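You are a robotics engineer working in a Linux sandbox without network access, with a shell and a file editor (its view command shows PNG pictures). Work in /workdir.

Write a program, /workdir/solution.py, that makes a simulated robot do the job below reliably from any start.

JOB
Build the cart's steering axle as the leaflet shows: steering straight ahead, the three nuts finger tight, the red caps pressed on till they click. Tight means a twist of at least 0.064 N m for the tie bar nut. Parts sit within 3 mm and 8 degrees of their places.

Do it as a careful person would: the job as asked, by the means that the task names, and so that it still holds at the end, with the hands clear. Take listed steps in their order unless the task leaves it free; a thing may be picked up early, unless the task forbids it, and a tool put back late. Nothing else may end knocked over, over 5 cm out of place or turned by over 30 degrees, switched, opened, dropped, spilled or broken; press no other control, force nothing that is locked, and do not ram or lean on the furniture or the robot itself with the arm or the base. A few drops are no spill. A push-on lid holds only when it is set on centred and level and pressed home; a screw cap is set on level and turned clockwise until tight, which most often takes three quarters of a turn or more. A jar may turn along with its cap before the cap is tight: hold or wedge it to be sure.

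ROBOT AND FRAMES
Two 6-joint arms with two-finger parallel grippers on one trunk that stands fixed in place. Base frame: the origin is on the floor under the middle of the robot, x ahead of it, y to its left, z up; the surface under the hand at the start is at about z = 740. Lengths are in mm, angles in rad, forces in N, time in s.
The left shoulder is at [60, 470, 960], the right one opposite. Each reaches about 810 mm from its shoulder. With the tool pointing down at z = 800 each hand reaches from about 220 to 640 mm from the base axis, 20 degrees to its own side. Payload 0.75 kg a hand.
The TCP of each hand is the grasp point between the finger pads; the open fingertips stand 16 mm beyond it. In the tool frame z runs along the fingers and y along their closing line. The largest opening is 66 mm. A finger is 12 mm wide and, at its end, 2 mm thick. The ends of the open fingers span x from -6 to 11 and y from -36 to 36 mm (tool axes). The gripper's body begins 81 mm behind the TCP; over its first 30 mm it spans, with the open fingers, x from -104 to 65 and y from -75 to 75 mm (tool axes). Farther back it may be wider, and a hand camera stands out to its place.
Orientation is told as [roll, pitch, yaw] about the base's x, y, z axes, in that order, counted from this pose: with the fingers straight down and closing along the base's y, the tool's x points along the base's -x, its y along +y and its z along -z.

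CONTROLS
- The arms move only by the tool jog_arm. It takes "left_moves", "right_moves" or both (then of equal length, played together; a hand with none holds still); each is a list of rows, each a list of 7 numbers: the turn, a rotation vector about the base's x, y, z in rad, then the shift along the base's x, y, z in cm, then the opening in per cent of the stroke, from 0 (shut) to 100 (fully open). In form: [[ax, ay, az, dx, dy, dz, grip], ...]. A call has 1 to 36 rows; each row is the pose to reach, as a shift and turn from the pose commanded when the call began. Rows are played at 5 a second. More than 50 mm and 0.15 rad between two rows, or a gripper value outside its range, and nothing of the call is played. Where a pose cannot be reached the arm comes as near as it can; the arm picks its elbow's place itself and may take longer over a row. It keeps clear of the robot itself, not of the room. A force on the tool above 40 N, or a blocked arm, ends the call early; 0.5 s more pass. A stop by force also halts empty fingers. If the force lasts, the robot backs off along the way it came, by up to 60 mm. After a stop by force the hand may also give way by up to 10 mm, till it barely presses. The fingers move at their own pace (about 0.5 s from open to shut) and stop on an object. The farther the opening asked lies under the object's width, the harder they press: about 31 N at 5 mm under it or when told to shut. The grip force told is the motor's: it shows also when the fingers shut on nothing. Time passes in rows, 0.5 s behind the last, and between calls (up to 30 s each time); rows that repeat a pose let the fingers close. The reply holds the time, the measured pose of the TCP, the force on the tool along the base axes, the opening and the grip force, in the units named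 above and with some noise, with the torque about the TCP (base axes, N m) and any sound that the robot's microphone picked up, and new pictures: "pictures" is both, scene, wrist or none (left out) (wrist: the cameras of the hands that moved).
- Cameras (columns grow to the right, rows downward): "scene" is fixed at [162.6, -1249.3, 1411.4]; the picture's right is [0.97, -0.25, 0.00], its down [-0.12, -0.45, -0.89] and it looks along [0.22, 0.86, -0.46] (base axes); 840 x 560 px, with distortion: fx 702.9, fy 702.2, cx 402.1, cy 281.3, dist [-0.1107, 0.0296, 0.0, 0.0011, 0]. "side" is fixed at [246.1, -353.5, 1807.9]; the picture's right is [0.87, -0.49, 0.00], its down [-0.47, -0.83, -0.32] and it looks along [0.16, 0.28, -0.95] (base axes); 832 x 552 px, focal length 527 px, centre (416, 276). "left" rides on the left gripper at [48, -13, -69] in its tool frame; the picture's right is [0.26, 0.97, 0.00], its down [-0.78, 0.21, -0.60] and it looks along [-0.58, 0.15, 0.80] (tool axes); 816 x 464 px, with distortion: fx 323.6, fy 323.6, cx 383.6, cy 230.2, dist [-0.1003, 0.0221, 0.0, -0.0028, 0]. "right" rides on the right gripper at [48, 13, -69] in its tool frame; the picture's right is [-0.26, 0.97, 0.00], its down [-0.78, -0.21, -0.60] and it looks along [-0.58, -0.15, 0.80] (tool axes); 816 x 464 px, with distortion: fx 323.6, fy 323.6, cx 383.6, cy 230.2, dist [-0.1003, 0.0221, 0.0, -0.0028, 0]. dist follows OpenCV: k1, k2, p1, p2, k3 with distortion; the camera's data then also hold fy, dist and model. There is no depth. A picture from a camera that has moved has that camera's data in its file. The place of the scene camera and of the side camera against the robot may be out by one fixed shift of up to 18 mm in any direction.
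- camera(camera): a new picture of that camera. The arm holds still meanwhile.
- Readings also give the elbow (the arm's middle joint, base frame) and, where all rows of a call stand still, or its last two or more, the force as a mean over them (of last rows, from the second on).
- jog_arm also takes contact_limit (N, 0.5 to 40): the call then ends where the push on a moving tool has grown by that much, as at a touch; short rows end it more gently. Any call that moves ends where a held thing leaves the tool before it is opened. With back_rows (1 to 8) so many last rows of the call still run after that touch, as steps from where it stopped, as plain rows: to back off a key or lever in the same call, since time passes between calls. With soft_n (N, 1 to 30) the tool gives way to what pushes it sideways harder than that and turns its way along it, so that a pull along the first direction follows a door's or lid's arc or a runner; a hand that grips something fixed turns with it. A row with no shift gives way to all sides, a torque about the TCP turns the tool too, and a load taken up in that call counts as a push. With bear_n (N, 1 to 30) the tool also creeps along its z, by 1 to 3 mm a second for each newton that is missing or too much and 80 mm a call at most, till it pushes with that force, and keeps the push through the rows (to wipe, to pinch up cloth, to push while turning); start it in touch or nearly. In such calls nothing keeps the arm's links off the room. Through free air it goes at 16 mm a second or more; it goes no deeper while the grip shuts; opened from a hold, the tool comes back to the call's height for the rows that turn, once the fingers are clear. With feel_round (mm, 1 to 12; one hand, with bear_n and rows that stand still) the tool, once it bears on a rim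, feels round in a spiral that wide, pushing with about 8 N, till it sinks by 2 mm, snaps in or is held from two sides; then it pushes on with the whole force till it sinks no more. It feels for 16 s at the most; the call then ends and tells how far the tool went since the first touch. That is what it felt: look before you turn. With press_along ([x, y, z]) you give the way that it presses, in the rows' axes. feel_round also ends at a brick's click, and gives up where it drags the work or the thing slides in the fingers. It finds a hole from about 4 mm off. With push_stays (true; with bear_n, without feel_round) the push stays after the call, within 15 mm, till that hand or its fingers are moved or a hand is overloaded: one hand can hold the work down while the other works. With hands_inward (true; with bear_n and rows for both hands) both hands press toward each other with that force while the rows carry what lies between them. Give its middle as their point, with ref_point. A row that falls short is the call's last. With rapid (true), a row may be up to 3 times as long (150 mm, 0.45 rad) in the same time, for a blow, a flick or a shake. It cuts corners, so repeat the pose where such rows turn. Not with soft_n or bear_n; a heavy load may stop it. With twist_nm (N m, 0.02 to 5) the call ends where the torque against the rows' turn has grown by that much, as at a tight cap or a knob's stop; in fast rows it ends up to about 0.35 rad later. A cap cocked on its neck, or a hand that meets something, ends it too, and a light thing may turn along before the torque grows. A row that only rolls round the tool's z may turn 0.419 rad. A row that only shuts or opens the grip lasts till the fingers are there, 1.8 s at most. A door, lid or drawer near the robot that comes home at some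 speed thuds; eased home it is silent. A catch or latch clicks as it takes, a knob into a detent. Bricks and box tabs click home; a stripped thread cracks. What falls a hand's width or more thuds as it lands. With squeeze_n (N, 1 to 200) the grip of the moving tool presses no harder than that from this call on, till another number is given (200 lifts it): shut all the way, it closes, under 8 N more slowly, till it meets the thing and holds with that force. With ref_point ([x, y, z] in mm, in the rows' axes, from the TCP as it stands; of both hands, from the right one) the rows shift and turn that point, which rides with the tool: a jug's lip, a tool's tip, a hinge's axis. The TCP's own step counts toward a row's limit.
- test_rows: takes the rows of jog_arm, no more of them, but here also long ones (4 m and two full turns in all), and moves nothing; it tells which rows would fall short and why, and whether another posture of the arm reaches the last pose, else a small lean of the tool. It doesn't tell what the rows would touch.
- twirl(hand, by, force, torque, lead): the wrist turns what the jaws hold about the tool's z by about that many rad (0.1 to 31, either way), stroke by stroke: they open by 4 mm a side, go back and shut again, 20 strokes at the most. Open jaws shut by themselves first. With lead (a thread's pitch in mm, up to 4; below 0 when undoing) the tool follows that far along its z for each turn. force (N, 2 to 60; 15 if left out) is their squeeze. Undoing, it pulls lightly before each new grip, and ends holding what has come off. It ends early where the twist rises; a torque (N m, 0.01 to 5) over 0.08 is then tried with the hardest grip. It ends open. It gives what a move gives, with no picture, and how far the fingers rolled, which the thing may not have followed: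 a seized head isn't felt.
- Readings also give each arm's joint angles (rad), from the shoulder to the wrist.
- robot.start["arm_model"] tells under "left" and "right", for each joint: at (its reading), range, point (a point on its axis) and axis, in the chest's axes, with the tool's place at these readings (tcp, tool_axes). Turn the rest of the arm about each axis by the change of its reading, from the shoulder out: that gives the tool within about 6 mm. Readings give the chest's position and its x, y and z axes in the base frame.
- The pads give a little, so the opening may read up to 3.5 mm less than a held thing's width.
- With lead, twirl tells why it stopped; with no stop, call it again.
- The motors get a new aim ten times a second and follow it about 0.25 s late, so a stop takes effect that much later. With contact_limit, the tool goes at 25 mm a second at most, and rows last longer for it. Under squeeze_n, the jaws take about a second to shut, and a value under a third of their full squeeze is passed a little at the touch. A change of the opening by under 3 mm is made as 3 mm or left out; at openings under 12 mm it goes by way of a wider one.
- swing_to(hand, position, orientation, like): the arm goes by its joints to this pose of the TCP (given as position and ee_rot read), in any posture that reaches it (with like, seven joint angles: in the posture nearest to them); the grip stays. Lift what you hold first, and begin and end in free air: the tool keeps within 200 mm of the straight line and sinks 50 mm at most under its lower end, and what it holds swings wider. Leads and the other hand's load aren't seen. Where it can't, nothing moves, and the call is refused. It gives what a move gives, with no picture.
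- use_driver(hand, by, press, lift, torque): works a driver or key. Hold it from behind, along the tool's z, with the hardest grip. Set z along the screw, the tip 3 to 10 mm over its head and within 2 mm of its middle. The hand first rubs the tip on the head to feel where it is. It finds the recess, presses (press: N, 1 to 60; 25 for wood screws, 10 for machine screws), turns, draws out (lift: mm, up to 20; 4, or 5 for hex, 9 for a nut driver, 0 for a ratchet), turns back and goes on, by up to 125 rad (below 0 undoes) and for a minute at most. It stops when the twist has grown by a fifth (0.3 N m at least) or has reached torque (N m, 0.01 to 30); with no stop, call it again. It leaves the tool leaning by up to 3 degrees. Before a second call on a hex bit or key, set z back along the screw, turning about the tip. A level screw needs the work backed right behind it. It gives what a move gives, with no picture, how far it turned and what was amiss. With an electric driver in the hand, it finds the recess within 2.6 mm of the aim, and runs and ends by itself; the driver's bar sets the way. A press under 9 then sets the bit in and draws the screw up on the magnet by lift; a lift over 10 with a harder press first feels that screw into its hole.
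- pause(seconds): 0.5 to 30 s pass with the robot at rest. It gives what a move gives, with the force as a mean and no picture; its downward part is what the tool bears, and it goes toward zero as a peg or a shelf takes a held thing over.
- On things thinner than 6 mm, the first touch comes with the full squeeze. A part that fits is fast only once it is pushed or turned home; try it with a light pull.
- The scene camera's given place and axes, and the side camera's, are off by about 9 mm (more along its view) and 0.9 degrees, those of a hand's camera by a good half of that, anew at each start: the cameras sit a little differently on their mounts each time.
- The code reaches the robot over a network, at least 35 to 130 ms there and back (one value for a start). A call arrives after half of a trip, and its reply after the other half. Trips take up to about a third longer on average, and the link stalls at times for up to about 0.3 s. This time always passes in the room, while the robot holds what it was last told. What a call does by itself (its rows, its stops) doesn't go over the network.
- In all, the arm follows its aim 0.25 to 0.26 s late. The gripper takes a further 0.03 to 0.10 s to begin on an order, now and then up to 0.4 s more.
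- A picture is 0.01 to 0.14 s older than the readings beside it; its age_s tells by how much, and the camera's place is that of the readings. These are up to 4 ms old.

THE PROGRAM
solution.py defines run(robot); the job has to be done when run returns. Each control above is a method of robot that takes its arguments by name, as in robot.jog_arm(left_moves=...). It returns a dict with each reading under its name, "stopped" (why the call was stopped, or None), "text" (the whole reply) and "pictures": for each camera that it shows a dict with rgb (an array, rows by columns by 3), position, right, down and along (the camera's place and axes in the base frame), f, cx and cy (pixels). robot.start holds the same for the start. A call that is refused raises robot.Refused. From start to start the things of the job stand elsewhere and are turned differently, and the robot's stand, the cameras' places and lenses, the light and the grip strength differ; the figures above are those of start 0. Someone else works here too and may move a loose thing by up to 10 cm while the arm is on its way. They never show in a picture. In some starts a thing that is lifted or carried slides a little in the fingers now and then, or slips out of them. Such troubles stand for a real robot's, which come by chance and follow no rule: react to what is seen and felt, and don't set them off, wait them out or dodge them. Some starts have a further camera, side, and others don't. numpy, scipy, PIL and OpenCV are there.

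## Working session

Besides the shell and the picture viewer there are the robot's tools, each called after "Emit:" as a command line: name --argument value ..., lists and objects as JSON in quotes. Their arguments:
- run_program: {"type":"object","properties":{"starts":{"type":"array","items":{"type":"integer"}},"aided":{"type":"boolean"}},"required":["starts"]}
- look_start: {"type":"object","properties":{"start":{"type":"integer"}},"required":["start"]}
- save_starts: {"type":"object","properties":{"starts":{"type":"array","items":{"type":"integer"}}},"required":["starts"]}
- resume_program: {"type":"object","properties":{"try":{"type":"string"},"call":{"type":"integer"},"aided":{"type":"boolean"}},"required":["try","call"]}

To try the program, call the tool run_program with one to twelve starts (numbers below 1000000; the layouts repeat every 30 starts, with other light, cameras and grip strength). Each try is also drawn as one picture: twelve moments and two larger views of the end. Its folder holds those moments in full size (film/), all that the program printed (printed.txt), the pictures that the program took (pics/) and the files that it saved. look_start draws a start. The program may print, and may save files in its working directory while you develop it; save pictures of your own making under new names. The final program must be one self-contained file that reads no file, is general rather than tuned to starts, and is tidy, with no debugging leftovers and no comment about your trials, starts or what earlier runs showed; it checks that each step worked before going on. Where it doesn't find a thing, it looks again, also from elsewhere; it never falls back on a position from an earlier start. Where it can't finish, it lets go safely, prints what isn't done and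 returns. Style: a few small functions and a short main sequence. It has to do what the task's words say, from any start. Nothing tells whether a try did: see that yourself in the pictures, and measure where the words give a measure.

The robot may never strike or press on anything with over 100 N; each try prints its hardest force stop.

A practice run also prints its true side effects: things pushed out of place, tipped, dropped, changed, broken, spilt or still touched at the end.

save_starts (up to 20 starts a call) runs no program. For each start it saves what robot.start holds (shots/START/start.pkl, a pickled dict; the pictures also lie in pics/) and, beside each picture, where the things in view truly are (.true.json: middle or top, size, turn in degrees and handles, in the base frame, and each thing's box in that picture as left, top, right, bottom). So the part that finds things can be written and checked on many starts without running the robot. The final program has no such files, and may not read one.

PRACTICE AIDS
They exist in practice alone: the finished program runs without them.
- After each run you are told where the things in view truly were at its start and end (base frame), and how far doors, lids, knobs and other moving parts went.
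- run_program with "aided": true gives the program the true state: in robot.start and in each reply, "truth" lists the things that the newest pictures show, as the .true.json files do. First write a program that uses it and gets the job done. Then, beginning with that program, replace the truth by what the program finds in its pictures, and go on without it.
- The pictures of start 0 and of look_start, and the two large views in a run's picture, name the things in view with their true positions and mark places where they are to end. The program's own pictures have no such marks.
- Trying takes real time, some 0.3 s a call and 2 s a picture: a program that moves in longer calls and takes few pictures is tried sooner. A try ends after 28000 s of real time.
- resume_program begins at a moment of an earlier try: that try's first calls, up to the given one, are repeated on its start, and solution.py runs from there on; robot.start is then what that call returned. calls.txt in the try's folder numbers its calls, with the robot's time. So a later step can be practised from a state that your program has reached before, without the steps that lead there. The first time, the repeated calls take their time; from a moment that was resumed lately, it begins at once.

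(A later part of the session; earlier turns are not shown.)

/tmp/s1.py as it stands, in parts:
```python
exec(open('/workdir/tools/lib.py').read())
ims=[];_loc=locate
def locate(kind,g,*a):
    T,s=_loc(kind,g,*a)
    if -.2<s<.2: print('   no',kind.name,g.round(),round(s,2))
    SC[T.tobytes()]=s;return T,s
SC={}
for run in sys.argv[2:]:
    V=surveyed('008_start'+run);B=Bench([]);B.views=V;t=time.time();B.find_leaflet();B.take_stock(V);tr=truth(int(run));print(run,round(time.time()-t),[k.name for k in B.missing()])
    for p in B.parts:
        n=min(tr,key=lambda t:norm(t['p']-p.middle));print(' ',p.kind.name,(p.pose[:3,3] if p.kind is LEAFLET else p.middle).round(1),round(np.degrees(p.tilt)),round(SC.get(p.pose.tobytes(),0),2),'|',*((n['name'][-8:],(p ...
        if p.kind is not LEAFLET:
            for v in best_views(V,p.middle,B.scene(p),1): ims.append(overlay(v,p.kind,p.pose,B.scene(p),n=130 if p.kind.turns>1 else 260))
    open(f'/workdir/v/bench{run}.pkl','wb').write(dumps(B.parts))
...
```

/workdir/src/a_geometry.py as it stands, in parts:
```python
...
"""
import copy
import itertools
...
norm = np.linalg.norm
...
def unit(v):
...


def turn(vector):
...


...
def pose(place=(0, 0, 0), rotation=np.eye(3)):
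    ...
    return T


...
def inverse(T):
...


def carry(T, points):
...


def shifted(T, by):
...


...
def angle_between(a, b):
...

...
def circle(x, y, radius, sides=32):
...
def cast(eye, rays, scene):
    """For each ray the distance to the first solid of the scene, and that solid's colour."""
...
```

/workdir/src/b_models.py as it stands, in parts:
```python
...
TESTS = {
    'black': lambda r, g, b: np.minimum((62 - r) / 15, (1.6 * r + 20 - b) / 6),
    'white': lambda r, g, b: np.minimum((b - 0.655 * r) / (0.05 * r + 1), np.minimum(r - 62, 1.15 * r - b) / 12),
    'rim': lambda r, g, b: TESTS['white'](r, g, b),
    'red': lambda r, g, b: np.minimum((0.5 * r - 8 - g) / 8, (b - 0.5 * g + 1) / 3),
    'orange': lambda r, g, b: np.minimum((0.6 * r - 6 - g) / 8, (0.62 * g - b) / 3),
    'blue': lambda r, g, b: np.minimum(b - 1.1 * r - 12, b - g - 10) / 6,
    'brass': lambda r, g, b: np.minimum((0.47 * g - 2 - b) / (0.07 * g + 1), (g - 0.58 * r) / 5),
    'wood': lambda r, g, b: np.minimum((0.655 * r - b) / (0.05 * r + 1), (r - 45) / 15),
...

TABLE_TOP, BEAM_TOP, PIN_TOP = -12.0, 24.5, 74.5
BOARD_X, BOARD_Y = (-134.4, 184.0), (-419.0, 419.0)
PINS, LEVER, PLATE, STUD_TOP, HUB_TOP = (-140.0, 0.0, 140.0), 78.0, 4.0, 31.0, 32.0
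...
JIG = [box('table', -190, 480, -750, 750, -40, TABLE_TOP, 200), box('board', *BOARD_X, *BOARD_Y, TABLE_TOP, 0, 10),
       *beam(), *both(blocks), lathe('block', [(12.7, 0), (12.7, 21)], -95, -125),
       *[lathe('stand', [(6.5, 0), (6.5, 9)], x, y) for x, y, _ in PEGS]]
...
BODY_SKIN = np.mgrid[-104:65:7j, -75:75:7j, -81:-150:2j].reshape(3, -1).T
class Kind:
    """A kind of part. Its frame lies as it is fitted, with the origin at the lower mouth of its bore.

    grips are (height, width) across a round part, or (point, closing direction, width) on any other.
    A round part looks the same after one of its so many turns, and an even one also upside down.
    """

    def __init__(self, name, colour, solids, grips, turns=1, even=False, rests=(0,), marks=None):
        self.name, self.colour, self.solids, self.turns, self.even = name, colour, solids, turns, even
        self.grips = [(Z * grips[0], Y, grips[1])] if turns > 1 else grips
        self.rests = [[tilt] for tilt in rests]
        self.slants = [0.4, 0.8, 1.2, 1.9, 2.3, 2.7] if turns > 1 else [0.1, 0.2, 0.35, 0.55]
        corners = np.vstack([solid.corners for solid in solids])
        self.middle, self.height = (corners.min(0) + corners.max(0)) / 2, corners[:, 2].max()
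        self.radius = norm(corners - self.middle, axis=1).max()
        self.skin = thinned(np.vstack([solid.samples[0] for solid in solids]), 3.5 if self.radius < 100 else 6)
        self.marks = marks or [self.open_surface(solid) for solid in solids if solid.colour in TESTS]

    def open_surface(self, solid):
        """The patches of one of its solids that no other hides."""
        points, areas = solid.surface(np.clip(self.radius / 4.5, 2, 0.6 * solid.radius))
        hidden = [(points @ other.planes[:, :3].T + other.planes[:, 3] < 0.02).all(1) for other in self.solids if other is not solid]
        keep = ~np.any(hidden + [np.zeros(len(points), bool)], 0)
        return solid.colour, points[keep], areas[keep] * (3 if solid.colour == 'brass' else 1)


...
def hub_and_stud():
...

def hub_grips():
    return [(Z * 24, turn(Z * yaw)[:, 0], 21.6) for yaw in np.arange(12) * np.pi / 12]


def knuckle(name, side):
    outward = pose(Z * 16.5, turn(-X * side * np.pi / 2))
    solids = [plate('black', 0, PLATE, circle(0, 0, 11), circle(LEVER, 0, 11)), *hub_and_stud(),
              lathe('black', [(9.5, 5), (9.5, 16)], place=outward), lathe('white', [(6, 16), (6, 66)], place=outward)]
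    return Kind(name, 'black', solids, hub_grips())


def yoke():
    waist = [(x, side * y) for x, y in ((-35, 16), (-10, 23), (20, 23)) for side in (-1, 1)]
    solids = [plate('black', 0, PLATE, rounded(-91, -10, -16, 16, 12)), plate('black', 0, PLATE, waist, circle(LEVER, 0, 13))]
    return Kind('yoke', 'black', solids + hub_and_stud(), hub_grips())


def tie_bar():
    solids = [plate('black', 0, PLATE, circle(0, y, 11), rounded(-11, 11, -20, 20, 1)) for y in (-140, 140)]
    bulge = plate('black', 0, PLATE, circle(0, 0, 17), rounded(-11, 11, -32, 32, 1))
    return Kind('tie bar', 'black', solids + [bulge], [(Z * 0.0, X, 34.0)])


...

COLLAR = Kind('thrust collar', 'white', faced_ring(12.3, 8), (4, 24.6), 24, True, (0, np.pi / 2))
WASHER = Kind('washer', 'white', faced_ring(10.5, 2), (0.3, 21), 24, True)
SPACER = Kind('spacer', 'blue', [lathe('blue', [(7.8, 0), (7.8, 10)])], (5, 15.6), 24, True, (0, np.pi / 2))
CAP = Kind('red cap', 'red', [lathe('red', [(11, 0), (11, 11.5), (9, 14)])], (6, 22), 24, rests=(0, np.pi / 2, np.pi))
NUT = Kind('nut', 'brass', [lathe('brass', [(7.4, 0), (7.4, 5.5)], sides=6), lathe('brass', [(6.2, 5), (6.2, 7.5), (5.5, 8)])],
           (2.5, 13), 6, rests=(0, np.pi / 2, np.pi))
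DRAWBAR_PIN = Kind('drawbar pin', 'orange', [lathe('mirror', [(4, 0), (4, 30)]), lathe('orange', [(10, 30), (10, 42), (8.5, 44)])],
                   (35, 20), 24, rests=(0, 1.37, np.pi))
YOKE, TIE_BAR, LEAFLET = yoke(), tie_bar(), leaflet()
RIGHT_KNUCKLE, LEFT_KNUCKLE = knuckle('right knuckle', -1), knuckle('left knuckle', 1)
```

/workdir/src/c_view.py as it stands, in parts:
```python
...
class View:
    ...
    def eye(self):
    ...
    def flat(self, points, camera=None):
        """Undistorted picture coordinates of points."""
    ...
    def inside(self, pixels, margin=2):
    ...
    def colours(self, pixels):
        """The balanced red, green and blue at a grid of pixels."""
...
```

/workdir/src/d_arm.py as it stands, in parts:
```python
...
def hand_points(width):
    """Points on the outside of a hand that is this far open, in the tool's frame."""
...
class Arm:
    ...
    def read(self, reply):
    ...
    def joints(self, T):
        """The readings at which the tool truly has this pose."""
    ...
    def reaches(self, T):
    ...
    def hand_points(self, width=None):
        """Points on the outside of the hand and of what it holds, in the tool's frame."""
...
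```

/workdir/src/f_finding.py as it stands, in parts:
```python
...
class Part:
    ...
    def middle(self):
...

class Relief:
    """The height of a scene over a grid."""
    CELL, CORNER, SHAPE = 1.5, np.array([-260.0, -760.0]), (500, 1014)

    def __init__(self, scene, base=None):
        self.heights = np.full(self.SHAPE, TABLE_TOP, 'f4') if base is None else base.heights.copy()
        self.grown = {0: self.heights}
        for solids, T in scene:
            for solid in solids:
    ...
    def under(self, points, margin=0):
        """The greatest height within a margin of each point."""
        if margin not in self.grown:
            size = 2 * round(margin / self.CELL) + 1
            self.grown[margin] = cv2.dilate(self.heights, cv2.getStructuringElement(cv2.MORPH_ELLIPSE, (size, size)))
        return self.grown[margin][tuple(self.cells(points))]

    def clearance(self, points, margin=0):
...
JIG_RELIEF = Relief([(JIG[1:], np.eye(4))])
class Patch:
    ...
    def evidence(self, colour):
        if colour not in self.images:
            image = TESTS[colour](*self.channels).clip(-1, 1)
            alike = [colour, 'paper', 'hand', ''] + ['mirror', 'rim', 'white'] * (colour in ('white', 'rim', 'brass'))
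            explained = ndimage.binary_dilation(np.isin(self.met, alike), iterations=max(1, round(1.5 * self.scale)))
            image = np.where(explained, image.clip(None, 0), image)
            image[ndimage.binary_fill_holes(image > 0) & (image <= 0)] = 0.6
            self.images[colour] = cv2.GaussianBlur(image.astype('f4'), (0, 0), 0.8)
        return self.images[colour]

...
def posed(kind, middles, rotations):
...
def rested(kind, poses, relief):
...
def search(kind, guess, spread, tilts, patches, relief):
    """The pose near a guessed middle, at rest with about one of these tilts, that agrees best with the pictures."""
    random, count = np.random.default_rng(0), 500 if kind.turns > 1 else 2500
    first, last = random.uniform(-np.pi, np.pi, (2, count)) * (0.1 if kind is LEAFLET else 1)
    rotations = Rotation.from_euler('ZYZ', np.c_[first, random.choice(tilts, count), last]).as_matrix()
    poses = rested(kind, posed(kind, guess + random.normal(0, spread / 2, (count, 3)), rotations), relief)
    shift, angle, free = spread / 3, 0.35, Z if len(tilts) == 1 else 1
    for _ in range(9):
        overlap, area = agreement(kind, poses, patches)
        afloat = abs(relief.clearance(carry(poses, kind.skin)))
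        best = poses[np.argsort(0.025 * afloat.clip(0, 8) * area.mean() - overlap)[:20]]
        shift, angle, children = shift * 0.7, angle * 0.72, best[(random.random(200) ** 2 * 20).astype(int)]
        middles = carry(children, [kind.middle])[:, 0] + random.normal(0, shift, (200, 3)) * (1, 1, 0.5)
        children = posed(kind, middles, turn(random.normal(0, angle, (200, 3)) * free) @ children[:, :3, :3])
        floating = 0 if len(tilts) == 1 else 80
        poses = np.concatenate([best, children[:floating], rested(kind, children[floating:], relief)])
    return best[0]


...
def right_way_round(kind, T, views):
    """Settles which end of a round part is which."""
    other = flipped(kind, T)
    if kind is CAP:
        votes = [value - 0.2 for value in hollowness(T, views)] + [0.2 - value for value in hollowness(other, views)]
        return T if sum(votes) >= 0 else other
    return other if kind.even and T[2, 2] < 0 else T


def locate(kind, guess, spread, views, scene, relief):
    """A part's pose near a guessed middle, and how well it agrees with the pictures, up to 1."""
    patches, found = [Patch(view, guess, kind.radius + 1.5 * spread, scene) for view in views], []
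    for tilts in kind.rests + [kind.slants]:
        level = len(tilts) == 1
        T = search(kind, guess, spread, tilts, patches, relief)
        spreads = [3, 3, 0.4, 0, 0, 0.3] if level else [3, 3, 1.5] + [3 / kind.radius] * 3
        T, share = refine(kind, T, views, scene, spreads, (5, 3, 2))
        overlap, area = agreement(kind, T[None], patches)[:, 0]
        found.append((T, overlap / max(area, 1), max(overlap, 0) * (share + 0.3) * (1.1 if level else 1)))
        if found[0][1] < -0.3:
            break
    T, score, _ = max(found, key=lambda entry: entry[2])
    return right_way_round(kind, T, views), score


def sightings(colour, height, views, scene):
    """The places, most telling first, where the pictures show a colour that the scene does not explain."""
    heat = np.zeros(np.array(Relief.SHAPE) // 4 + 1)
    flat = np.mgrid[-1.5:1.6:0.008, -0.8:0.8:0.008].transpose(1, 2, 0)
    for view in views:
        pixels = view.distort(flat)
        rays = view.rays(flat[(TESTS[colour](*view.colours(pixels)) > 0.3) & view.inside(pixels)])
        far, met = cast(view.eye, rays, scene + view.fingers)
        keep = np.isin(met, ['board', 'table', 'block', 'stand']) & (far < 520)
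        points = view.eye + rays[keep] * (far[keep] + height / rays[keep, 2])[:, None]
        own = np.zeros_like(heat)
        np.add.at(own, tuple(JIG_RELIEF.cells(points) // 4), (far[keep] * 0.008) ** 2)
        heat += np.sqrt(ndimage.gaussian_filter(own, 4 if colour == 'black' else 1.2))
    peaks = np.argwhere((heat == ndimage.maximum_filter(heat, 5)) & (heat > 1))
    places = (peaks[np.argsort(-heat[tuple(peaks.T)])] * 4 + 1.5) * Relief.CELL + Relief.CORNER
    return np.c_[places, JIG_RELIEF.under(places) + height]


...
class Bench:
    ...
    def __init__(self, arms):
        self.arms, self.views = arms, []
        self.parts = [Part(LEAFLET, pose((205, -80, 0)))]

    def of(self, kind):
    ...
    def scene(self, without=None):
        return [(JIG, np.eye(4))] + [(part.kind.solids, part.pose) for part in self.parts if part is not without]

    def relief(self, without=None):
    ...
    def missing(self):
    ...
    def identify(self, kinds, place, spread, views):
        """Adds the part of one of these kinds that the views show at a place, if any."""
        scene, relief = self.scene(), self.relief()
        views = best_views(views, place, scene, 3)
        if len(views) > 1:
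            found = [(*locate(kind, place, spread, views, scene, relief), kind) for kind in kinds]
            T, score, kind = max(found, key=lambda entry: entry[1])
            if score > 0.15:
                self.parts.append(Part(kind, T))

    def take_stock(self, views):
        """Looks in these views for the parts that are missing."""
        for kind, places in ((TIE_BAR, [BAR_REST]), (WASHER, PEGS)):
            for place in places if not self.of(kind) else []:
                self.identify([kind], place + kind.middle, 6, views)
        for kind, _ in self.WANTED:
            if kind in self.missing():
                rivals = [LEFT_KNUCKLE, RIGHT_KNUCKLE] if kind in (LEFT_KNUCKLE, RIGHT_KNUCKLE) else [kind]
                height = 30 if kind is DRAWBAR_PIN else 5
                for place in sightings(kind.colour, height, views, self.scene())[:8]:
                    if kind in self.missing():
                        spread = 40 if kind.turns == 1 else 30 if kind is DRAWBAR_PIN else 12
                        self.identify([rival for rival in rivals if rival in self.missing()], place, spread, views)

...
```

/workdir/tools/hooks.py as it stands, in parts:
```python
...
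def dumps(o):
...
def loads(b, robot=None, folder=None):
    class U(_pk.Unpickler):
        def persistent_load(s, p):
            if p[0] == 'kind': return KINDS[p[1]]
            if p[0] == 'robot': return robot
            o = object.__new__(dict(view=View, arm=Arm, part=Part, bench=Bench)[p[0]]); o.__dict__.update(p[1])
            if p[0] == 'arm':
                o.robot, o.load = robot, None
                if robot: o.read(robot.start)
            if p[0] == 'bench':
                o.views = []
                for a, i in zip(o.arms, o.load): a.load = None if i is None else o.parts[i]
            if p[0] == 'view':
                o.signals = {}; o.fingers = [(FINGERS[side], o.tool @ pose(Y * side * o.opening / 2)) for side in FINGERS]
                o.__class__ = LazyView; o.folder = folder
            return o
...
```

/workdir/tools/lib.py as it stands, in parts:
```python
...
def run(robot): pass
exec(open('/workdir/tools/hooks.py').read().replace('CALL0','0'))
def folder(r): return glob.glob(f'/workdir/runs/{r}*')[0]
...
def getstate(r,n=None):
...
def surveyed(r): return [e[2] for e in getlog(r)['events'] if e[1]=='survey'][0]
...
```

View /workdir/v/a.png

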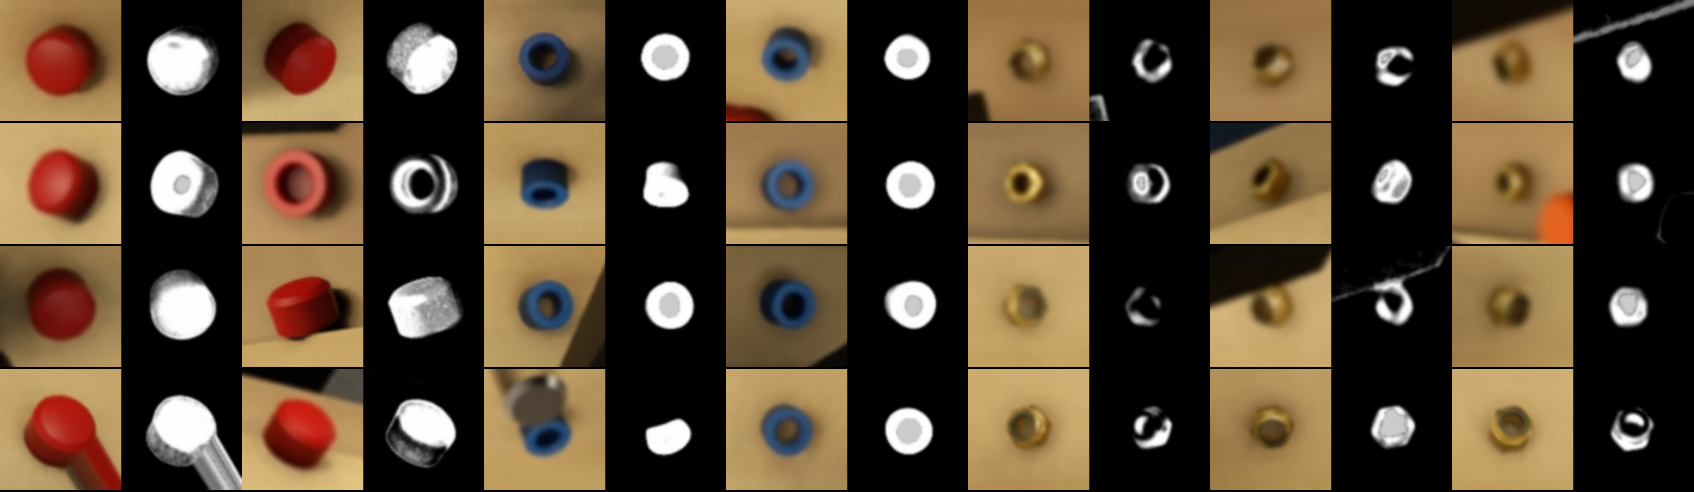

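```bash
cd /workdir && python3 - <<'E'
s=open('src/b_models.py').read()
s=s.replace("np.minimum((0.5 * r - 8 - g) / 8, (b - 0.5 * g + 1) / 3)","np.minimum((0.68 * r - 14 - g) / 6, (0.18 * r + 1 - g + b) / (0.04 * r + 1))")
s=s.replace("np.minimum((0.6 * r - 6 - g) / 8, (0.62 * g - b) / 3)","np.minimum((0.6 * r - 6 - g) / 8, (g - b - 0.2 * r) / (0.04 * r + 1))")
s=s.replace("np.minimum((0.47 * g - 2 - b) / (0.07 * g + 1), (g - 0.58 * r) / 5)","np.minimum((0.5 * g - 2 - b) / (0.05 * g + 1), (g - 0.56 * r) / 4)")
s=s.replace("return solid.colour, points[keep], areas[keep]","return solid.colour, (points - 0.9 * unit(areas))[keep], areas[keep]")
open('src/b_models.py','w').write(s)
s=open('src/f_finding.py').read()
s=s.replace('''            alike = [colour, 'paper', 'hand', ''] + ['mirror', 'rim', 'white'] * (colour in ('white', 'rim', 'brass'))
            explained = ndimage.binary_dilation(np.isin(self.met, alike), iterations=max(1, round(1.5 * self.scale)))
            image = np.where(explained, image.clip(None, 0), image)
            image[ndimage.binary_fill_holes(image > 0) & (image <= 0)] = 0.6
''','''            alike = np.isin(self.met, [colour, 'paper', 'hand', 'mirror', ''] + LOOKALIKES.get(colour, []))
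            image = np.where(cv2.dilate(alike.astype('u1'), disc(1.5 * self.scale)), image.clip(None, 0), image)
            closed = cv2.morphologyEx((image > 0).astype('u1'), cv2.MORPH_CLOSE, disc(self.scale * (6 if colour == 'brass' else 1)))
            image = np.where(ndimage.binary_fill_holes(closed), image.clip(0.7), image)
''')
s=s.replace('''            size = 2 * round(margin / self.CELL) + 1
            self.grown[margin] = cv2.dilate(self.heights, cv2.getStructuringElement(cv2.MORPH_ELLIPSE, (size, size)))
''','''            self.grown[margin] = cv2.dilate(self.heights, disc(margin / self.CELL))
''')
s=s.replace('''class Relief:''','''def disc(radius):
    return cv2.getStructuringElement(cv2.MORPH_ELLIPSE, (2 * max(1, round(radius)) + 1,) * 2)


class Relief:''')
s=s.replace('''(0.1 if kind is LEAFLET else 1)''','''(0.07 if kind is LEAFLET else 1)''')
s=s.replace('''    """A part's pose near a guessed middle, and how well it agrees with the pictures, up to 1."""''','''    """A part's pose near a guessed middle, how well it agrees with the pictures (up to 1) and how much of them it explains."""''')
s=s.replace('''        found.append((T, overlap / max(area, 1), max(overlap, 0) * (share + 0.3) * (1.1 if level else 1)))
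        if found[0][1] < -0.3:
            break
    T, score, _ = max(found, key=lambda entry: entry[2])
    return right_way_round(kind, T, views), score
''','''        if level or propped(kind, T, relief):
            found.append((T, overlap / max(area, 1), max(overlap, 0) * (share + 0.3) * (1.1 if level else 1)))
        if found[0][1] < -0.3:
            break
    T, score, merit = max(found, key=lambda entry: entry[2])
    return right_way_round(kind, T, views), score, merit
''')
s=s.replace('''def locate(''','''def propped(kind, T, relief):
    """Whether there is something that a part at this pose could lean on."""
    points = carry(T, kind.skin)
    return relief.under(points, 3).max() - relief.under(points).min() > 2 and kind is not TIE_BAR


def locate(''')
s=s.replace('''        rays = view.rays(flat[(TESTS[colour](*view.colours(pixels)) > 0.3) & view.inside(pixels)])
        far, met = cast(view.eye, rays, scene + view.fingers)
        keep = np.isin(met, ['board', 'table', 'block', 'stand']) & (far < 520)
''','''        shown = flat[(TESTS[colour](*view.colours(pixels)) > 0.3) & view.inside(pixels)]
        rays = view.rays(shown)
        far, keep = cast(view.eye, rays, scene + view.fingers)[0], True
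        for aside in circle(0, 0, 0.01, 4):
            keep &= np.isin(cast(view.eye, view.rays(shown + aside), scene + view.fingers)[1], ['board', 'table']) & (far < 480)
''')
s=s.replace('''            T, score, kind = max(found, key=lambda entry: entry[1])
            if score > 0.15:''','''            T, score, _, kind = max(found, key=lambda entry: entry[2])
            if score > 0.3:''')
s=s.replace('''                rivals = [LEFT_KNUCKLE, RIGHT_KNUCKLE] if kind in (LEFT_KNUCKLE, RIGHT_KNUCKLE) else [kind]
''','')
s=s.replace('''[rival for rival in rivals if rival in self.missing()]''','''[rival for rival in self.missing() if rival.colour == kind.colour]''')
open('src/f_finding.py','w').write(s)
s=open('src/b_models.py').read()
s=s.replace('''TABLE_TOP, BEAM_TOP''','''LOOKALIKES = {'white': ['rim'], 'rim': ['white'], 'brass': ['rim', 'white', 'black', 'block', 'stand'], 'orange': ['block', 'stand']}

TABLE_TOP, BEAM_TOP''',1)
open('src/b_models.py','w').write(s)
s=open('/tmp/s1.py').read()
s=s.replace("T,s=_loc(kind,g,*a)","T,s,m=_loc(kind,g,*a)").replace("return T,s\n","return T,s,m\n").replace("-.2<s<.2","0<s<.3")
s=s.replace("n=min(tr,key=lambda t:norm(t['p']-p.middle));print(","n=min(tr,key=lambda t:norm(t['p']-p.middle))\n        if not(norm(p.middle-n['p']-(2,0,0))<2.5 and abs(np.degrees(p.tilt)-n['tilt'])<5 and SC[p.pose.tobytes()]>.55): print(")
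open('/tmp/s1.py','w').write(s)
E
export OMP_NUM_THREADS=1 OPENBLAS_NUM_THREADS=1; (python3 /tmp/s1.py a 0 4 23 > /tmp/a.txt 2>&1 &  python3 /tmp/s1.py b 7 15 24 > /tmp/b.txt 2>&1; wait); cat /tmp/a.txt /tmp/b.txt
```

```text
   no thrust collar [264. 160.  -7.] 0.17
0 30 []
  leaflet [268.5 -53.1   1.4] 0 0 | 3
  red cap [ 74.8 171.1   6.7] 0 0.85 | -59
  red cap [ -0.9 296.1   6.7] 0 0.86 | -74
  spacer [-35.9 312.1   5.1] 0 0.39 | k spacer [2. 0. 0.] 0 127
  thrust collar [-116.5  679.1    0.3] 90 0.74 | 47
  nut [   5.7 -322.4    3.9] 0 0.66 | -9
  nut [  17.7 -503.9   -8.3] 0 0.7 | -40
   no yoke [ 96. 268.   5.] 0.13
4 26 []
  leaflet [ 282.  -112.5    1.4] 0 0 | 15
  yoke [  17.2 -441.8   10. ] 13 0.86 | ing yoke [ 6.  0. -1.] 13 14
  red cap [-74.3  58.9   6.7] 0 0.91 | 125
  red cap [-91.1 -67.7   6.9] 0 0.84 | 105
  spacer [-119.4  268.6    5.2] 0 0.32 | k spacer [2. 1. 0.] 0 -104
  nut [  -9.3 -313.     3.7] 180 0.55 | 127
  nut [-155.2 -341.8   -7.8] 180 0.43 | 0
   no washer [ -43. -232.   10.] 0.26
   no yoke [ 78. 274.   5.] 0.02
   no washer [ 42. 400.   5.] 0.24
   no thrust collar [ 42. 400.   5.] 0.26
   no washer [-180.  166.   -7.] 0.22
   no thrust collar [-180.  166.   -7.] 0.15
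   no washer [222.  52.  -7.] 0.08
   no thrust collar [222.  52.  -7.] 0.07
   no washer [ 42. 400.   5.] 0.24
   no thrust collar [ 42. 400.   5.] 0.26
   no washer [-180.  166.   -7.] 0.22
   no thrust collar [-180.  166.   -7.] 0.15
   no washer [222.  52.  -7.] 0.08
   no thrust collar [222.  52.  -7.] 0.07
   no washer [-180.  382.   -7.] 0.23
   no thrust collar [-180.  382.   -7.] 0.17
23 39 ['washer', 'thrust collar']
  leaflet [231.4  66.4   1.4] 0 0 | 0
  washer [ -42.9 -284.     8.3] 0 0.51 | r washer [ 2.  0. -2.] 0 21
  yoke [  76.3 -385.4   15.4] 0 0.63 | ing yoke [ 5. -0. -1.] 0 0
  red cap [146.  202.    6.9] 0 0.84 | 39
  red cap [-38.4 294.1   7. ] 0 0.89 | 29
  spacer [-87.1  49.4   5.3] 0 0.44 | k spacer [2. 0. 0.] 0 -170
  spacer [-115.9  273.9    4.7] 0 0.32 | k spacer [ 2. -0. -0.] 0 146
  nut [ 177.  -233.9   -0.7] 155 0.55 |  bar nut [ 2.  0. -5.] 0 128
  nut [  56.7 -464.7   -8.2] 0 0.37 | 150
  nut [ -32.4 -477.5   -8.1] 0 0.37 | -63
   no yoke [ 90. 280.   5.] 0.04
   no nut [  78. -386.    5.] 0.04
   no nut [ 54. 328.   5.] 0.02
7 27 ['nut']
  leaflet [247.9 -16.4   1.4] 0 0 | 5
  red cap [ -5.4 204.9   7.1] 0 0.86 | 53
  red cap [203.5 174.5  -0.9] 90 0.51 | gpin cap [3. 1. 0.] 87 -31
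  red cap [-145.6   60.2    0.2] 49 0.9 | 6
  spacer [-12.8 340.5   5.3] 0 0.54 | k spacer [1. 0. 0.] 0 -108
  spacer [-161.8  332.2   -7.2] 0 0.66 | k spacer [ 2.  0. -0.] 180 -178
  thrust collar [-131.2  385.9    5.5] 6 0.84 | t collar [ 2. -0.  1.] 0 -56
  nut [   9.  -391.7    4. ] 0 0.51 | 47
  nut [ -84.2 -291.7    4.1] 0 0.42 |  bar nut [ 2. -1.  0.] 0 -35
   no yoke [126. 310.   5.] 0.1
   no yoke [ 198. -320.   -7.] 0.0
15 21 []
  leaflet [297.1  10.5   1.4] 0 0 | 1
  yoke [ -42.7 -470.8   10. ] 3 0.83 | ing yoke [-1.  0. -1.] 6 -141
  red cap [-76.2 245.1   6.9] 0 0.88 | 146
  red cap [-133.4   14.2    6.8] 0 0.87 | -143
  spacer [ 74.  170.2   5. ] 0 0.43 | k spacer [2. 0. 0.] 0 69
  nut [  55.9 -290.8    4.1] 180 0.76 | 180
  nut [-134.2 -309.6    3.9] 0 0.72 | -45
   no nut [ -84. -338.    5.] 0.28
   no nut [ -96. -428.   -7.] 0.28
24 28 ['nut']
  leaflet [270.6 104.1   1.4] 0 0 | -5
  tie bar [152.2  -5.5  16.2] 0 0.55 |  tie bar [ 1. -6.  0.] 0 -180
  red cap [ 18.7 239.2   7. ] 0 0.93 | 51
  red cap [-98.1 -52.3   7. ] 0 0.85 | 112
  spacer [-47.3 223.8   5.2] 0 0.49 | k spacer [ 2. -0.  0.] 0 109
  thrust collar [ 45.7 415.8   5.2] 6 0.82 | t collar [ 2. -0.  1.] 0 -170
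  nut [   8.2 -303.9    3.9] 0 0.58 | 20
```

```bash
cd /workdir && python3 - <<'E'
s=open('src/b_models.py').read()
s=s.replace('''    grips are (height, width) across a round part, or (point, closing direction, width) on any other.
''','''    A grip is the point between the pads, the closing direction, the width and a cost.
''')
s=s.replace("        self.grips = [(Z * grips[0], Y, grips[1])] if turns > 1 else grips\n","        self.grips = grips\n")
s=s.replace('''def hub_grips():
    return [(Z * 24, turn(Z * yaw)[:, 0], 21.6) for yaw in np.arange(12) * np.pi / 12]
''','''def across(width, *heights):
    return [(Z * height, Y, width, 0.3 * rank) for rank, height in enumerate(heights)]


def hub_grips(weight):
    """Grips on a hub, the better the more they close along the line to where its weight lies."""
    return [(Z * height, (*closing, 0), 21.6, cost + abs(closing @ (weight[1], -weight[0])) / 10)
            for closing in circle(0, 0, 1, 24) for height, cost in ((17, 0), (25, 0.7))]
''')
s=s.replace("return Kind(name, 'black', solids, hub_grips())","return Kind(name, 'black', solids, hub_grips((18, 14 * side)))")
s=s.replace("hub_and_stud(), hub_grips())","hub_and_stud(), hub_grips((4, 0)))")
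s=s.replace('''    return Kind('tie bar', 'black', solids + [bulge], [(Z * 0.0, X, 34.0)])''','''    grips = [(Z * 0.5, turn(Y * twist)[:, 0] * side, 34.0, 4 * abs(twist)) for twist in np.arange(-0.42, 0.43, 0.07) for side in (-1, 1)]
    return Kind('tie bar', 'black', solids + [bulge], grips)''')
s=s.replace("(4, 24.6), 24","across(24.6, 5, 7), 24").replace("(0.3, 21), 24","across(21, 1), 24").replace("(5, 15.6), 24","across(15.6, 5.5, 7.5), 24")
s=s.replace("(6, 22), 24","across(22, 7, 9), 24").replace("(2.5, 13), 6","across(13, 4.5) + [(Z * 4, X, 14.6, 3)], 6").replace("(35, 20), 24","across(20, 36), 24")
s=s.replace("YOKE, TIE_BAR, LEAFLET =","BEAM = Kind('beam', 'black', JIG[1:], [], marks=[None])\nYOKE, TIE_BAR, LEAFLET =")
open('src/b_models.py','w').write(s)
s=open('src/f_finding.py').read()
s=s.replace('''    return other if kind.even and T[2, 2] < 0 else T
''','''    return other if kind.even and T[2, 2] < 0 else T


def squared(kind, T):
    """The same pose of a round part with its y axis level, or of the tie bar with its ends as they are fitted."""
    if kind is TIE_BAR:
        return T @ pose(rotation=turn(Z * np.pi * (T[0, 0] < 0)))
    return T @ pose(rotation=turn(Z * np.arctan2(T[2, 1], T[2, 0] + 1e-6))) if kind.turns > 6 else T
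''')
s=s.replace("return right_way_round(kind, T, views), score, merit","return squared(kind, right_way_round(kind, T, views)), score, merit")
s=s.replace("    return np.c_[places, JIG_RELIEF.under(places) + height]","    places = places[(places[:, 0] > -186) & (abs(places[:, 1] + 40) < 600)]\n    return np.c_[places, JIG_RELIEF.under(places) + height]")
s=s.replace("self.arms, self.views = arms, []","self.arms, self.views, self.beam = arms, [], Part(BEAM, np.eye(4))")
s=s.replace("        return [(JIG, np.eye(4))] + [(part.kind.solids, part.pose) for part in self.parts if part is not without]",
"        carried = [without] + [arm.load for arm in self.arms]\n        return [(JIG, np.eye(4))] + [(part.kind.solids, part.pose) for part in self.parts if part not in carried]")
open('src/f_finding.py','w').write(s)
s=open('tools/hooks.py').read()
s=s.replace("                o.views = []\n","                o.views = []; o.beam = Part(BEAM, np.eye(4))\n")
open('tools/hooks.py','w').write(s)
E
cat > src/h_planning.py <<'E'

# ---------------------------------------------------------------- planning grasps

PAD = np.array([3.4, 0, 13.0])
LEANS = np.arange(-24, 24) * np.pi / 24
HOVER, ROOM, PLAY = 40.0, 12.0, 7.0
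SPOTS = [np.array([x, y, 0.0]) for x in (-100, -72, 75, 105) for y in range(-360, 361, 40)]


class Seat:
    """Where a part belongs on another, and how far over that place it has to start."""

    def __init__(self, host, place, rise):
        self.host, self.offset, self.rise = host, pose(place), rise

    @property
    def pose(self):
        return self.host.pose @ self.offset


class Plan:
    """One carry: the hand, its pose at the grasp, the part's width there and its pose where it is let go."""

    def __init__(self, cost, arm, tool, width, goal, final):
        self.cost, self.arm, self.tool, self.width, self.goal, self.final = cost, arm, tool, width, goal, final


@functools.cache
def grasps(kind):
    """Tool poses in the part's frame for each grip and lean, with their widths and costs."""
    points, closings, widths, costs = (np.array(column, float) for column in zip(*kind.grips))
    ahead = unit(np.cross(closings, -Z))
    rotations = np.stack([ahead, closings, np.cross(ahead, closings)], -1)[:, None] @ turn(Y * LEANS[:, None])
    return pose(points[:, None] - rotations @ PAD, rotations), widths, costs[:, None] + np.minimum(2 * LEANS ** 2, 1)


def access(arm, kind, T, relief, rise, room):
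    """For each grasp on a part at this pose, its cost and the tool's pose, at the best of the part's turns."""
    own, widths, _ = grasps(kind)
    spins = pose(rotation=turn(Z * np.arange(kind.turns)[:, None] * 2 * np.pi / kind.turns))
    tools = (T @ spins)[:, None, None] @ own
    costs = np.full(tools.shape[:3], np.inf)
    for grip, width in enumerate(widths):
        able = (tools[:, grip, :, 2, 2] < -0.55) & (abs(tools[:, grip, :, 2, 1]) < 0.45)
        if able.any():
            able[able] = arm.reaches(tools[:, grip][able]) & arm.reaches(shifted(tools[:, grip][able], Z * rise))
        if able.any():
            costs[:, grip][able] = hand_cost(arm, tools[:, grip][able], width + room, relief)
    best = costs.argmin(0)
    return costs.min(0), np.take_along_axis(tools, best[None, ..., None, None], 0)[0]


def hand_cost(arm, tools, width, relief):
    """How awkward these poses are for an open hand: leaning, stretched out, twisted or close to things."""
    points, q = carry(tools, hand_points(width)), arm.joints(tools)
    body = points[:, :len(BODY_SKIN)]
    cost = 6 * (1 + tools[:, 2, 2]) + 6 * tools[:, 2, 1] ** 2 + 0.1 * q[:, 5] ** 2 + 0.3 * q[:, 3] ** 2 + 2 * (0.7 - q[:, 2]).clip(0)
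    cost += 1.0 * (relief.clearance(points, 4.5) < -1) + 1.0 * (relief.clearance(body, 9) < 10)
    return np.where((relief.clearance(points, 1.5) > -1) & (relief.clearance(body, 4.5) > 2), cost, np.inf)


def pair(arm, part, pick, put, slips=(0,), final=False):
    """The best plan with one grasp for both ends, or with leans that differ by a few steps for a tilted release."""
    own, widths, costs = grasps(part.kind)
    totals = np.array([pick[0] + costs + np.roll(put[0], -slip, 1) + 0.4 * slip ** 2 for slip in slips])
    slip, grip, lean = np.unravel_index(totals.argmin(), totals.shape)
    goal = put[1][grip, (lean + slips[slip]) % len(LEANS)] @ inverse(own[grip, lean])
    return Plan(totals.min(), arm, pick[1][grip, lean], widths[grip], goal, final)


def stages(bench, part, seat):
    """Free places on the board, nearest first, with the part standing as it is fitted or a quarter turn nearer to that."""
    kind, relief = part.kind, bench.relief(part)
    tilt = np.pi / 2 if part.tilt > 2.1 else 0
    yaws = [0] if kind.turns > 6 and not tilt else np.arange(8) * np.pi / 4
    rotations = np.array([turn(Z * yaw) @ turn(Y * tilt) for yaw in yaws])
    spots = sorted(SPOTS, key=lambda spot: norm(spot - seat.pose[:3, 3]) + 0.6 * norm(spot - part.middle))
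    poses = rested(kind, np.concatenate([posed(kind, spot, rotations) for spot in spots]), relief)
    points = carry(poses, kind.skin)
    return poses[(abs(relief.under(points, 18)) < 0.5).all(1) & (abs(relief.under(points)) < 0.5).all(1)]


def plan_carry(bench, part, seat, arms=None):
    """The best way to take a part to its seat, or else to a place on the board from which that is easier."""
    kind, around, relief = part.kind, bench.relief(), bench.relief(part)
    picks = {arm: access(arm, kind, part.pose, around, HOVER, ROOM) for arm in arms or bench.arms}
    puts = {arm: access(arm, kind, seat.pose, relief, seat.rise + 10, PLAY) for arm in bench.arms}
    best = min((pair(arm, part, picks[arm], puts[arm], final=True) for arm in picks), key=lambda plan: plan.cost)
    if best.cost < 3 or kind in (TIE_BAR, WASHER):
        return best
    slips, good = range(-3, 4) if kind.turns > 1 else (0,), 0
    for stage in stages(bench, part, seat)[:160]:
        there = {arm: access(arm, kind, stage, relief, HOVER, ROOM) for arm in bench.arms}
        plan = min((pair(arm, part, picks[arm], there[arm], slips) for arm in picks), key=lambda plan: plan.cost)
        onward = min(pair(arm, part, there[arm], puts[arm]).cost for arm in bench.arms)
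        plan.cost += 2 + (onward if stage[2, 2] > 0.5 else min(onward, 20))
        best, good = min(best, plan, key=lambda plan: plan.cost), good + np.isfinite(plan.cost)
        if good > 12:
            break
    return best
E
sed -i 's/^import copy$/import functools/' src/a_geometry.py
cat > /tmp/p1.py <<'E'
exec(open('/workdir/tools/lib.py').read())
for run in sys.argv[1:]:
    B=getstate('008_start'+run);B.parts=loads(open(f'/workdir/v/bench{run}.pkl','rb').read())
    for p in B.parts: p.pose=squared(p.kind,p.pose)
    B.parts=[p for p in B.parts if abs(p.middle[1])<600]
    if run=='0':
        B.views=surveyed('008_start0');B.take_stock(B.views);os.makedirs('/workdir/v/s0',exist_ok=True);open('/workdir/v/s0/state_0034.pkl','wb').write(dumps(B))
    for kind,ys,z,x in((COLLAR,PINS,24.5,0),(YOKE,[0],32.5,0),(LEFT_KNUCKLE,[140],32.5,0),(RIGHT_KNUCKLE,[-140],32.5,0),(CAP,PINS,64.5,0),(SPACER,PINS,36.5,78),(TIE_BAR,[0],46.5,78),(NUT,PINS,60,78)):
        for p,y in zip(B.of(kind),ys):
            t=time.time();P=plan_carry(B,p,Seat(B.beam,(x,y,z),max(74.5-z,3)));G=P.goal@inverse(p.pose)@P.tool
            print(run,kind.name,p.middle.round(),round(np.degrees(p.tilt)),y,'|',round(P.cost,1),P.arm.hand,P.final,P.goal[:3,3].round(),[round(np.degrees(angle_between(T[:3,2],s*Z))) for T,s in((P.tool,-1),(G,-1),(P.goal,1))],round(time.time()-t,1))
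E
export OMP_NUM_THREADS=1 OPENBLAS_NUM_THREADS=1; (python3 /tmp/p1.py 0 4 > /tmp/a.txt 2>&1 &  python3 /tmp/p1.py 7 24 > /tmp/b.txt 2>&1; wait); cat /tmp/a.txt /tmp/b.txt
```

```text
0 thrust collar [-31. 220.   4.] 0 -140.0 | 2.0 left False [-72.  40.  -0.] [0, 0, 0] 0.5
0 thrust collar [-113.  371.    4.] 0 0.0 | 1.2 left True [-0. -0. 25.] [15, 15, 0] 0.1
0 thrust collar [-124.  302.    4.] 4 140.0 | 0.0 left True [  0. 140.  24.] [4, 0, 0] 0.1
0 yoke [ 123. -406.   16.] 0 0 | 0.4 right True [ 0.  0. 32.] [0, 0, 0] 0.1
0 left knuckle [124. 291.  16.] 0 140 | 1.5 left True [  0. 140.  32.] [0, 0, 0] 0.1
0 right knuckle [ 173. -250.   16.] 0 -140 | 1.5 right True [   0. -140.   32.] [0, 0, 0] 0.1
0 red cap [99. 86.  7.] 0 -140.0 | 2.8 right True [   0. -140.   64.] [30, 30, 0] 0.1
0 red cap [ 75. 171.   7.] 0 0.0 | 1.2 left True [-0.  0. 64.] [23, 22, 0] 0.1
0 red cap [ -1. 296.   7.] 0 140.0 | 0.0 left True [  0. 140.  64.] [0, 0, 0] 0.1
0 spacer [-67. 177.   5.] 0 -140.0 | 2.3 right True [  78. -140.   36.] [30, 30, 0] 0.1
0 spacer [  5. 434.  -4.] 90 0.0 | 8.2 left True [78. -0. 36.] [37, 52, 0] 0.4
0 spacer [-36. 312.   5.] 0 140.0 | 0.1 left True [ 78. 140.  36.] [7, 7, 0] 0.1
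0 tie bar [153.   0.  16.] 0 0 | 5.2 right True [78. -0. 46.] [27, 27, 0] 0.1
0 nut [   6. -322.    4.] 0 -140.0 | 0.0 right True [  78. -140.   60.] [0, 0, 0] 0.1
0 nut [ -18. -492.   -8.] 0 0.0 | 0.8 right True [78. -0. 60.] [15, 15, 0] 0.1
0 nut [  18. -504.   -8.] 0 140.0 | 4.9 right False [75. 41.  0.] [15, 23, 7] 0.2
4 thrust collar [ 49. 225.   4.] 0 -140.0 | 2.1 left False [-100.   -0.   -0.] [8, 8, 0] 0.6
4 thrust collar [-13. 347.   4.] 0 0.0 | 1.6 left True [ 0.  0. 24.] [23, 23, 0] 0.1
4 thrust collar [-89. 322.   4.] 0 140.0 | 0.0 left True [  0. 140.  24.] [0, 0, 0] 0.1
4 yoke [  17. -442.   10.] 13 0 | 0.7 right True [ 0.  0. 32.] [13, 0, 0] 0.1
4 left knuckle [109. 293.  16.] 0 140 | 1.0 left True [  0. 140.  32.] [0, 0, 0] 0.1
4 right knuckle [ 149. -300.   16.] 0 -140 | 1.5 right True [   0. -140.   32.] [0, 0, 0] 0.1
4 red cap [-74.  59.   7.] 0 -140.0 | 0.0 right True [   0. -140.   64.] [0, 0, 0] 0.1
4 red cap [-91. -68.   7.] 0 0.0 | 0.0 right True [ 0.  0. 64.] [0, 0, 0] 0.1
4 red cap [-165.  137.   -5.] 180 140.0 | 12.6 left False [-77. 115.  12.] [38, 119, 98] 0.3
4 spacer [119. 210.   5.] 0 -140.0 | 2.1 left False [-100.   -0.   -0.] [8, 8, 0] 0.7
4 spacer [-149.  195.   -7.] 0 0.0 | 2.6 left False [-72. 120.  -0.] [0, 0, 0] 0.4
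4 spacer [-119.  269.    5.] 0 140.0 | 0.1 left True [ 78. 140.  36.] [7, 8, 0] 0.1
4 tie bar [153.  -0.  16.] 0 0 | 3.9 right True [78. -0. 46.] [31, 31, 0] 0.1
4 nut [  -9. -313.    4.] 180 -140.0 | 13.7 right False [  78. -203.    9.] [22, 87, 105] 0.2
4 nut [-153. -275.   -8.] 180 0.0 | 14.2 right False [  78. -123.    9.] [30, 45, 105] 0.2
4 nut [-155. -342.   -8.] 180 140.0 | 13.4 right False [105.  36.   9.] [30, 62, 105] 0.3
7 thrust collar [112. -20.   4.] 0 -140.0 | 0.7 right True [   0. -140.   25.] [15, 15, 0] 0.1
7 thrust collar [ 99. 201.   4.] 0 0.0 | 1.2 left True [ 0.  0. 24.] [23, 23, 0] 0.1
7 thrust collar [-131.  386.    5.] 6 140.0 | 0.1 left True [  0. 140.  24.] [6, 0, 0] 0.1
7 yoke [  15. -467.    4.] 0 0 | 0.3 right True [ 0.  0. 32.] [0, 0, 0] 0.1
7 left knuckle [112. 301.  17.] 0 140 | 1.1 left True [  0. 140.  32.] [0, 0, 0] 0.1
7 right knuckle [ 138. -277.   16.] 0 -140 | 0.9 right True [   0. -140.   32.] [0, 0, 0] 0.1
7 red cap [ -5. 205.   7.] 0 -140.0 | 2.0 left False [-100.   40.   -0.] [0, 0, 0] 0.5
7 red cap [203. 175.  -1.] 90 0.0 | inf right True [ 0.  0. 64.] [90, 180, 0] 1.1
7 red cap [-146.   60.    0.] 49 140.0 | 1.8 left True [  0. 140.  64.] [34, 15, 0] 0.1
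7 spacer [-13. 340.   5.] 0 -140.0 | 2.0 left False [-72.  40.  -0.] [0, 0, 0] 0.6
7 spacer [-162.  332.   -7.] 0 0.0 | 2.5 left False [-72. 120.  -0.] [0, 0, 0] 0.4
7 spacer [-84. 407.   5.] 0 140.0 | 0.1 left True [ 78. 140.  36.] [7, 8, 0] 0.1
7 tie bar [152.   0.  16.] 0 0 | 5.2 right True [78. -0. 46.] [27, 27, 0] 0.1
7 nut [   9. -392.    4.] 0 -140.0 | 0.0 right True [  78. -140.   60.] [0, 0, 0] 0.1
7 nut [ -84. -292.    4.] 0 0.0 | 0.9 right True [78. -0. 60.] [15, 15, 0] 0.1
24 thrust collar [103. 122.   4.] 0 -140.0 | 4.4 left False [-100.    0.   -0.] [30, 30, 0] 0.9
24 thrust collar [ 88. 166.   4.] 0 0.0 | 2.3 left True [-0.  0. 24.] [30, 30, 0] 0.1
24 thrust collar [ 46. 416.   5.] 6 140.0 | 0.1 left True [  0. 140.  24.] [6, 0, 0] 0.1
24 yoke [  65. -412.   15.] 4 0 | 0.8 right True [-0. -0. 32.] [4, 7, 0] 0.1
24 left knuckle [149. 271.  17.] 0 140 | 2.9 left True [ -0. 140.  32.] [8, 8, 0] 0.1
24 right knuckle [ 221. -283.    7.] 15 -140 | 5.4 right True [   0. -140.   32.] [15, 30, 0] 0.9
24 red cap [ 19. 239.   7.] 0 -140.0 | 2.1 left False [-100.   40.   -0.] [7, 8, 0] 0.6
24 red cap [-98. -52.   7.] 0 0.0 | 0.3 right True [ 0.  0. 64.] [8, 8, 0] 0.1
24 red cap [-107.  336.    7.] 0 140.0 | 0.1 left True [ -0. 140.  64.] [7, 7, 0] 0.1
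24 spacer [70. 53.  5.] 0 -140.0 | 3.4 right True [  78. -140.   36.] [30, 30, 0] 0.3
24 spacer [-150.  173.   -7.] 0 0.0 | 3.5 right True [78.  0. 36.] [30, 30, 0] 0.3
24 spacer [-47. 224.   5.] 0 140.0 | 0.7 left True [ 78. 140.  36.] [15, 15, 0] 0.1
24 tie bar [152.  -6.  16.] 0 0 | 10.1 right True [78.  0. 46.] [44, 44, 0] 0.1
24 nut [   8. -304.    4.] 0 -140.0 | 0.2 right True [  78. -140.   60.] [7, 7, 0] 0.1
```

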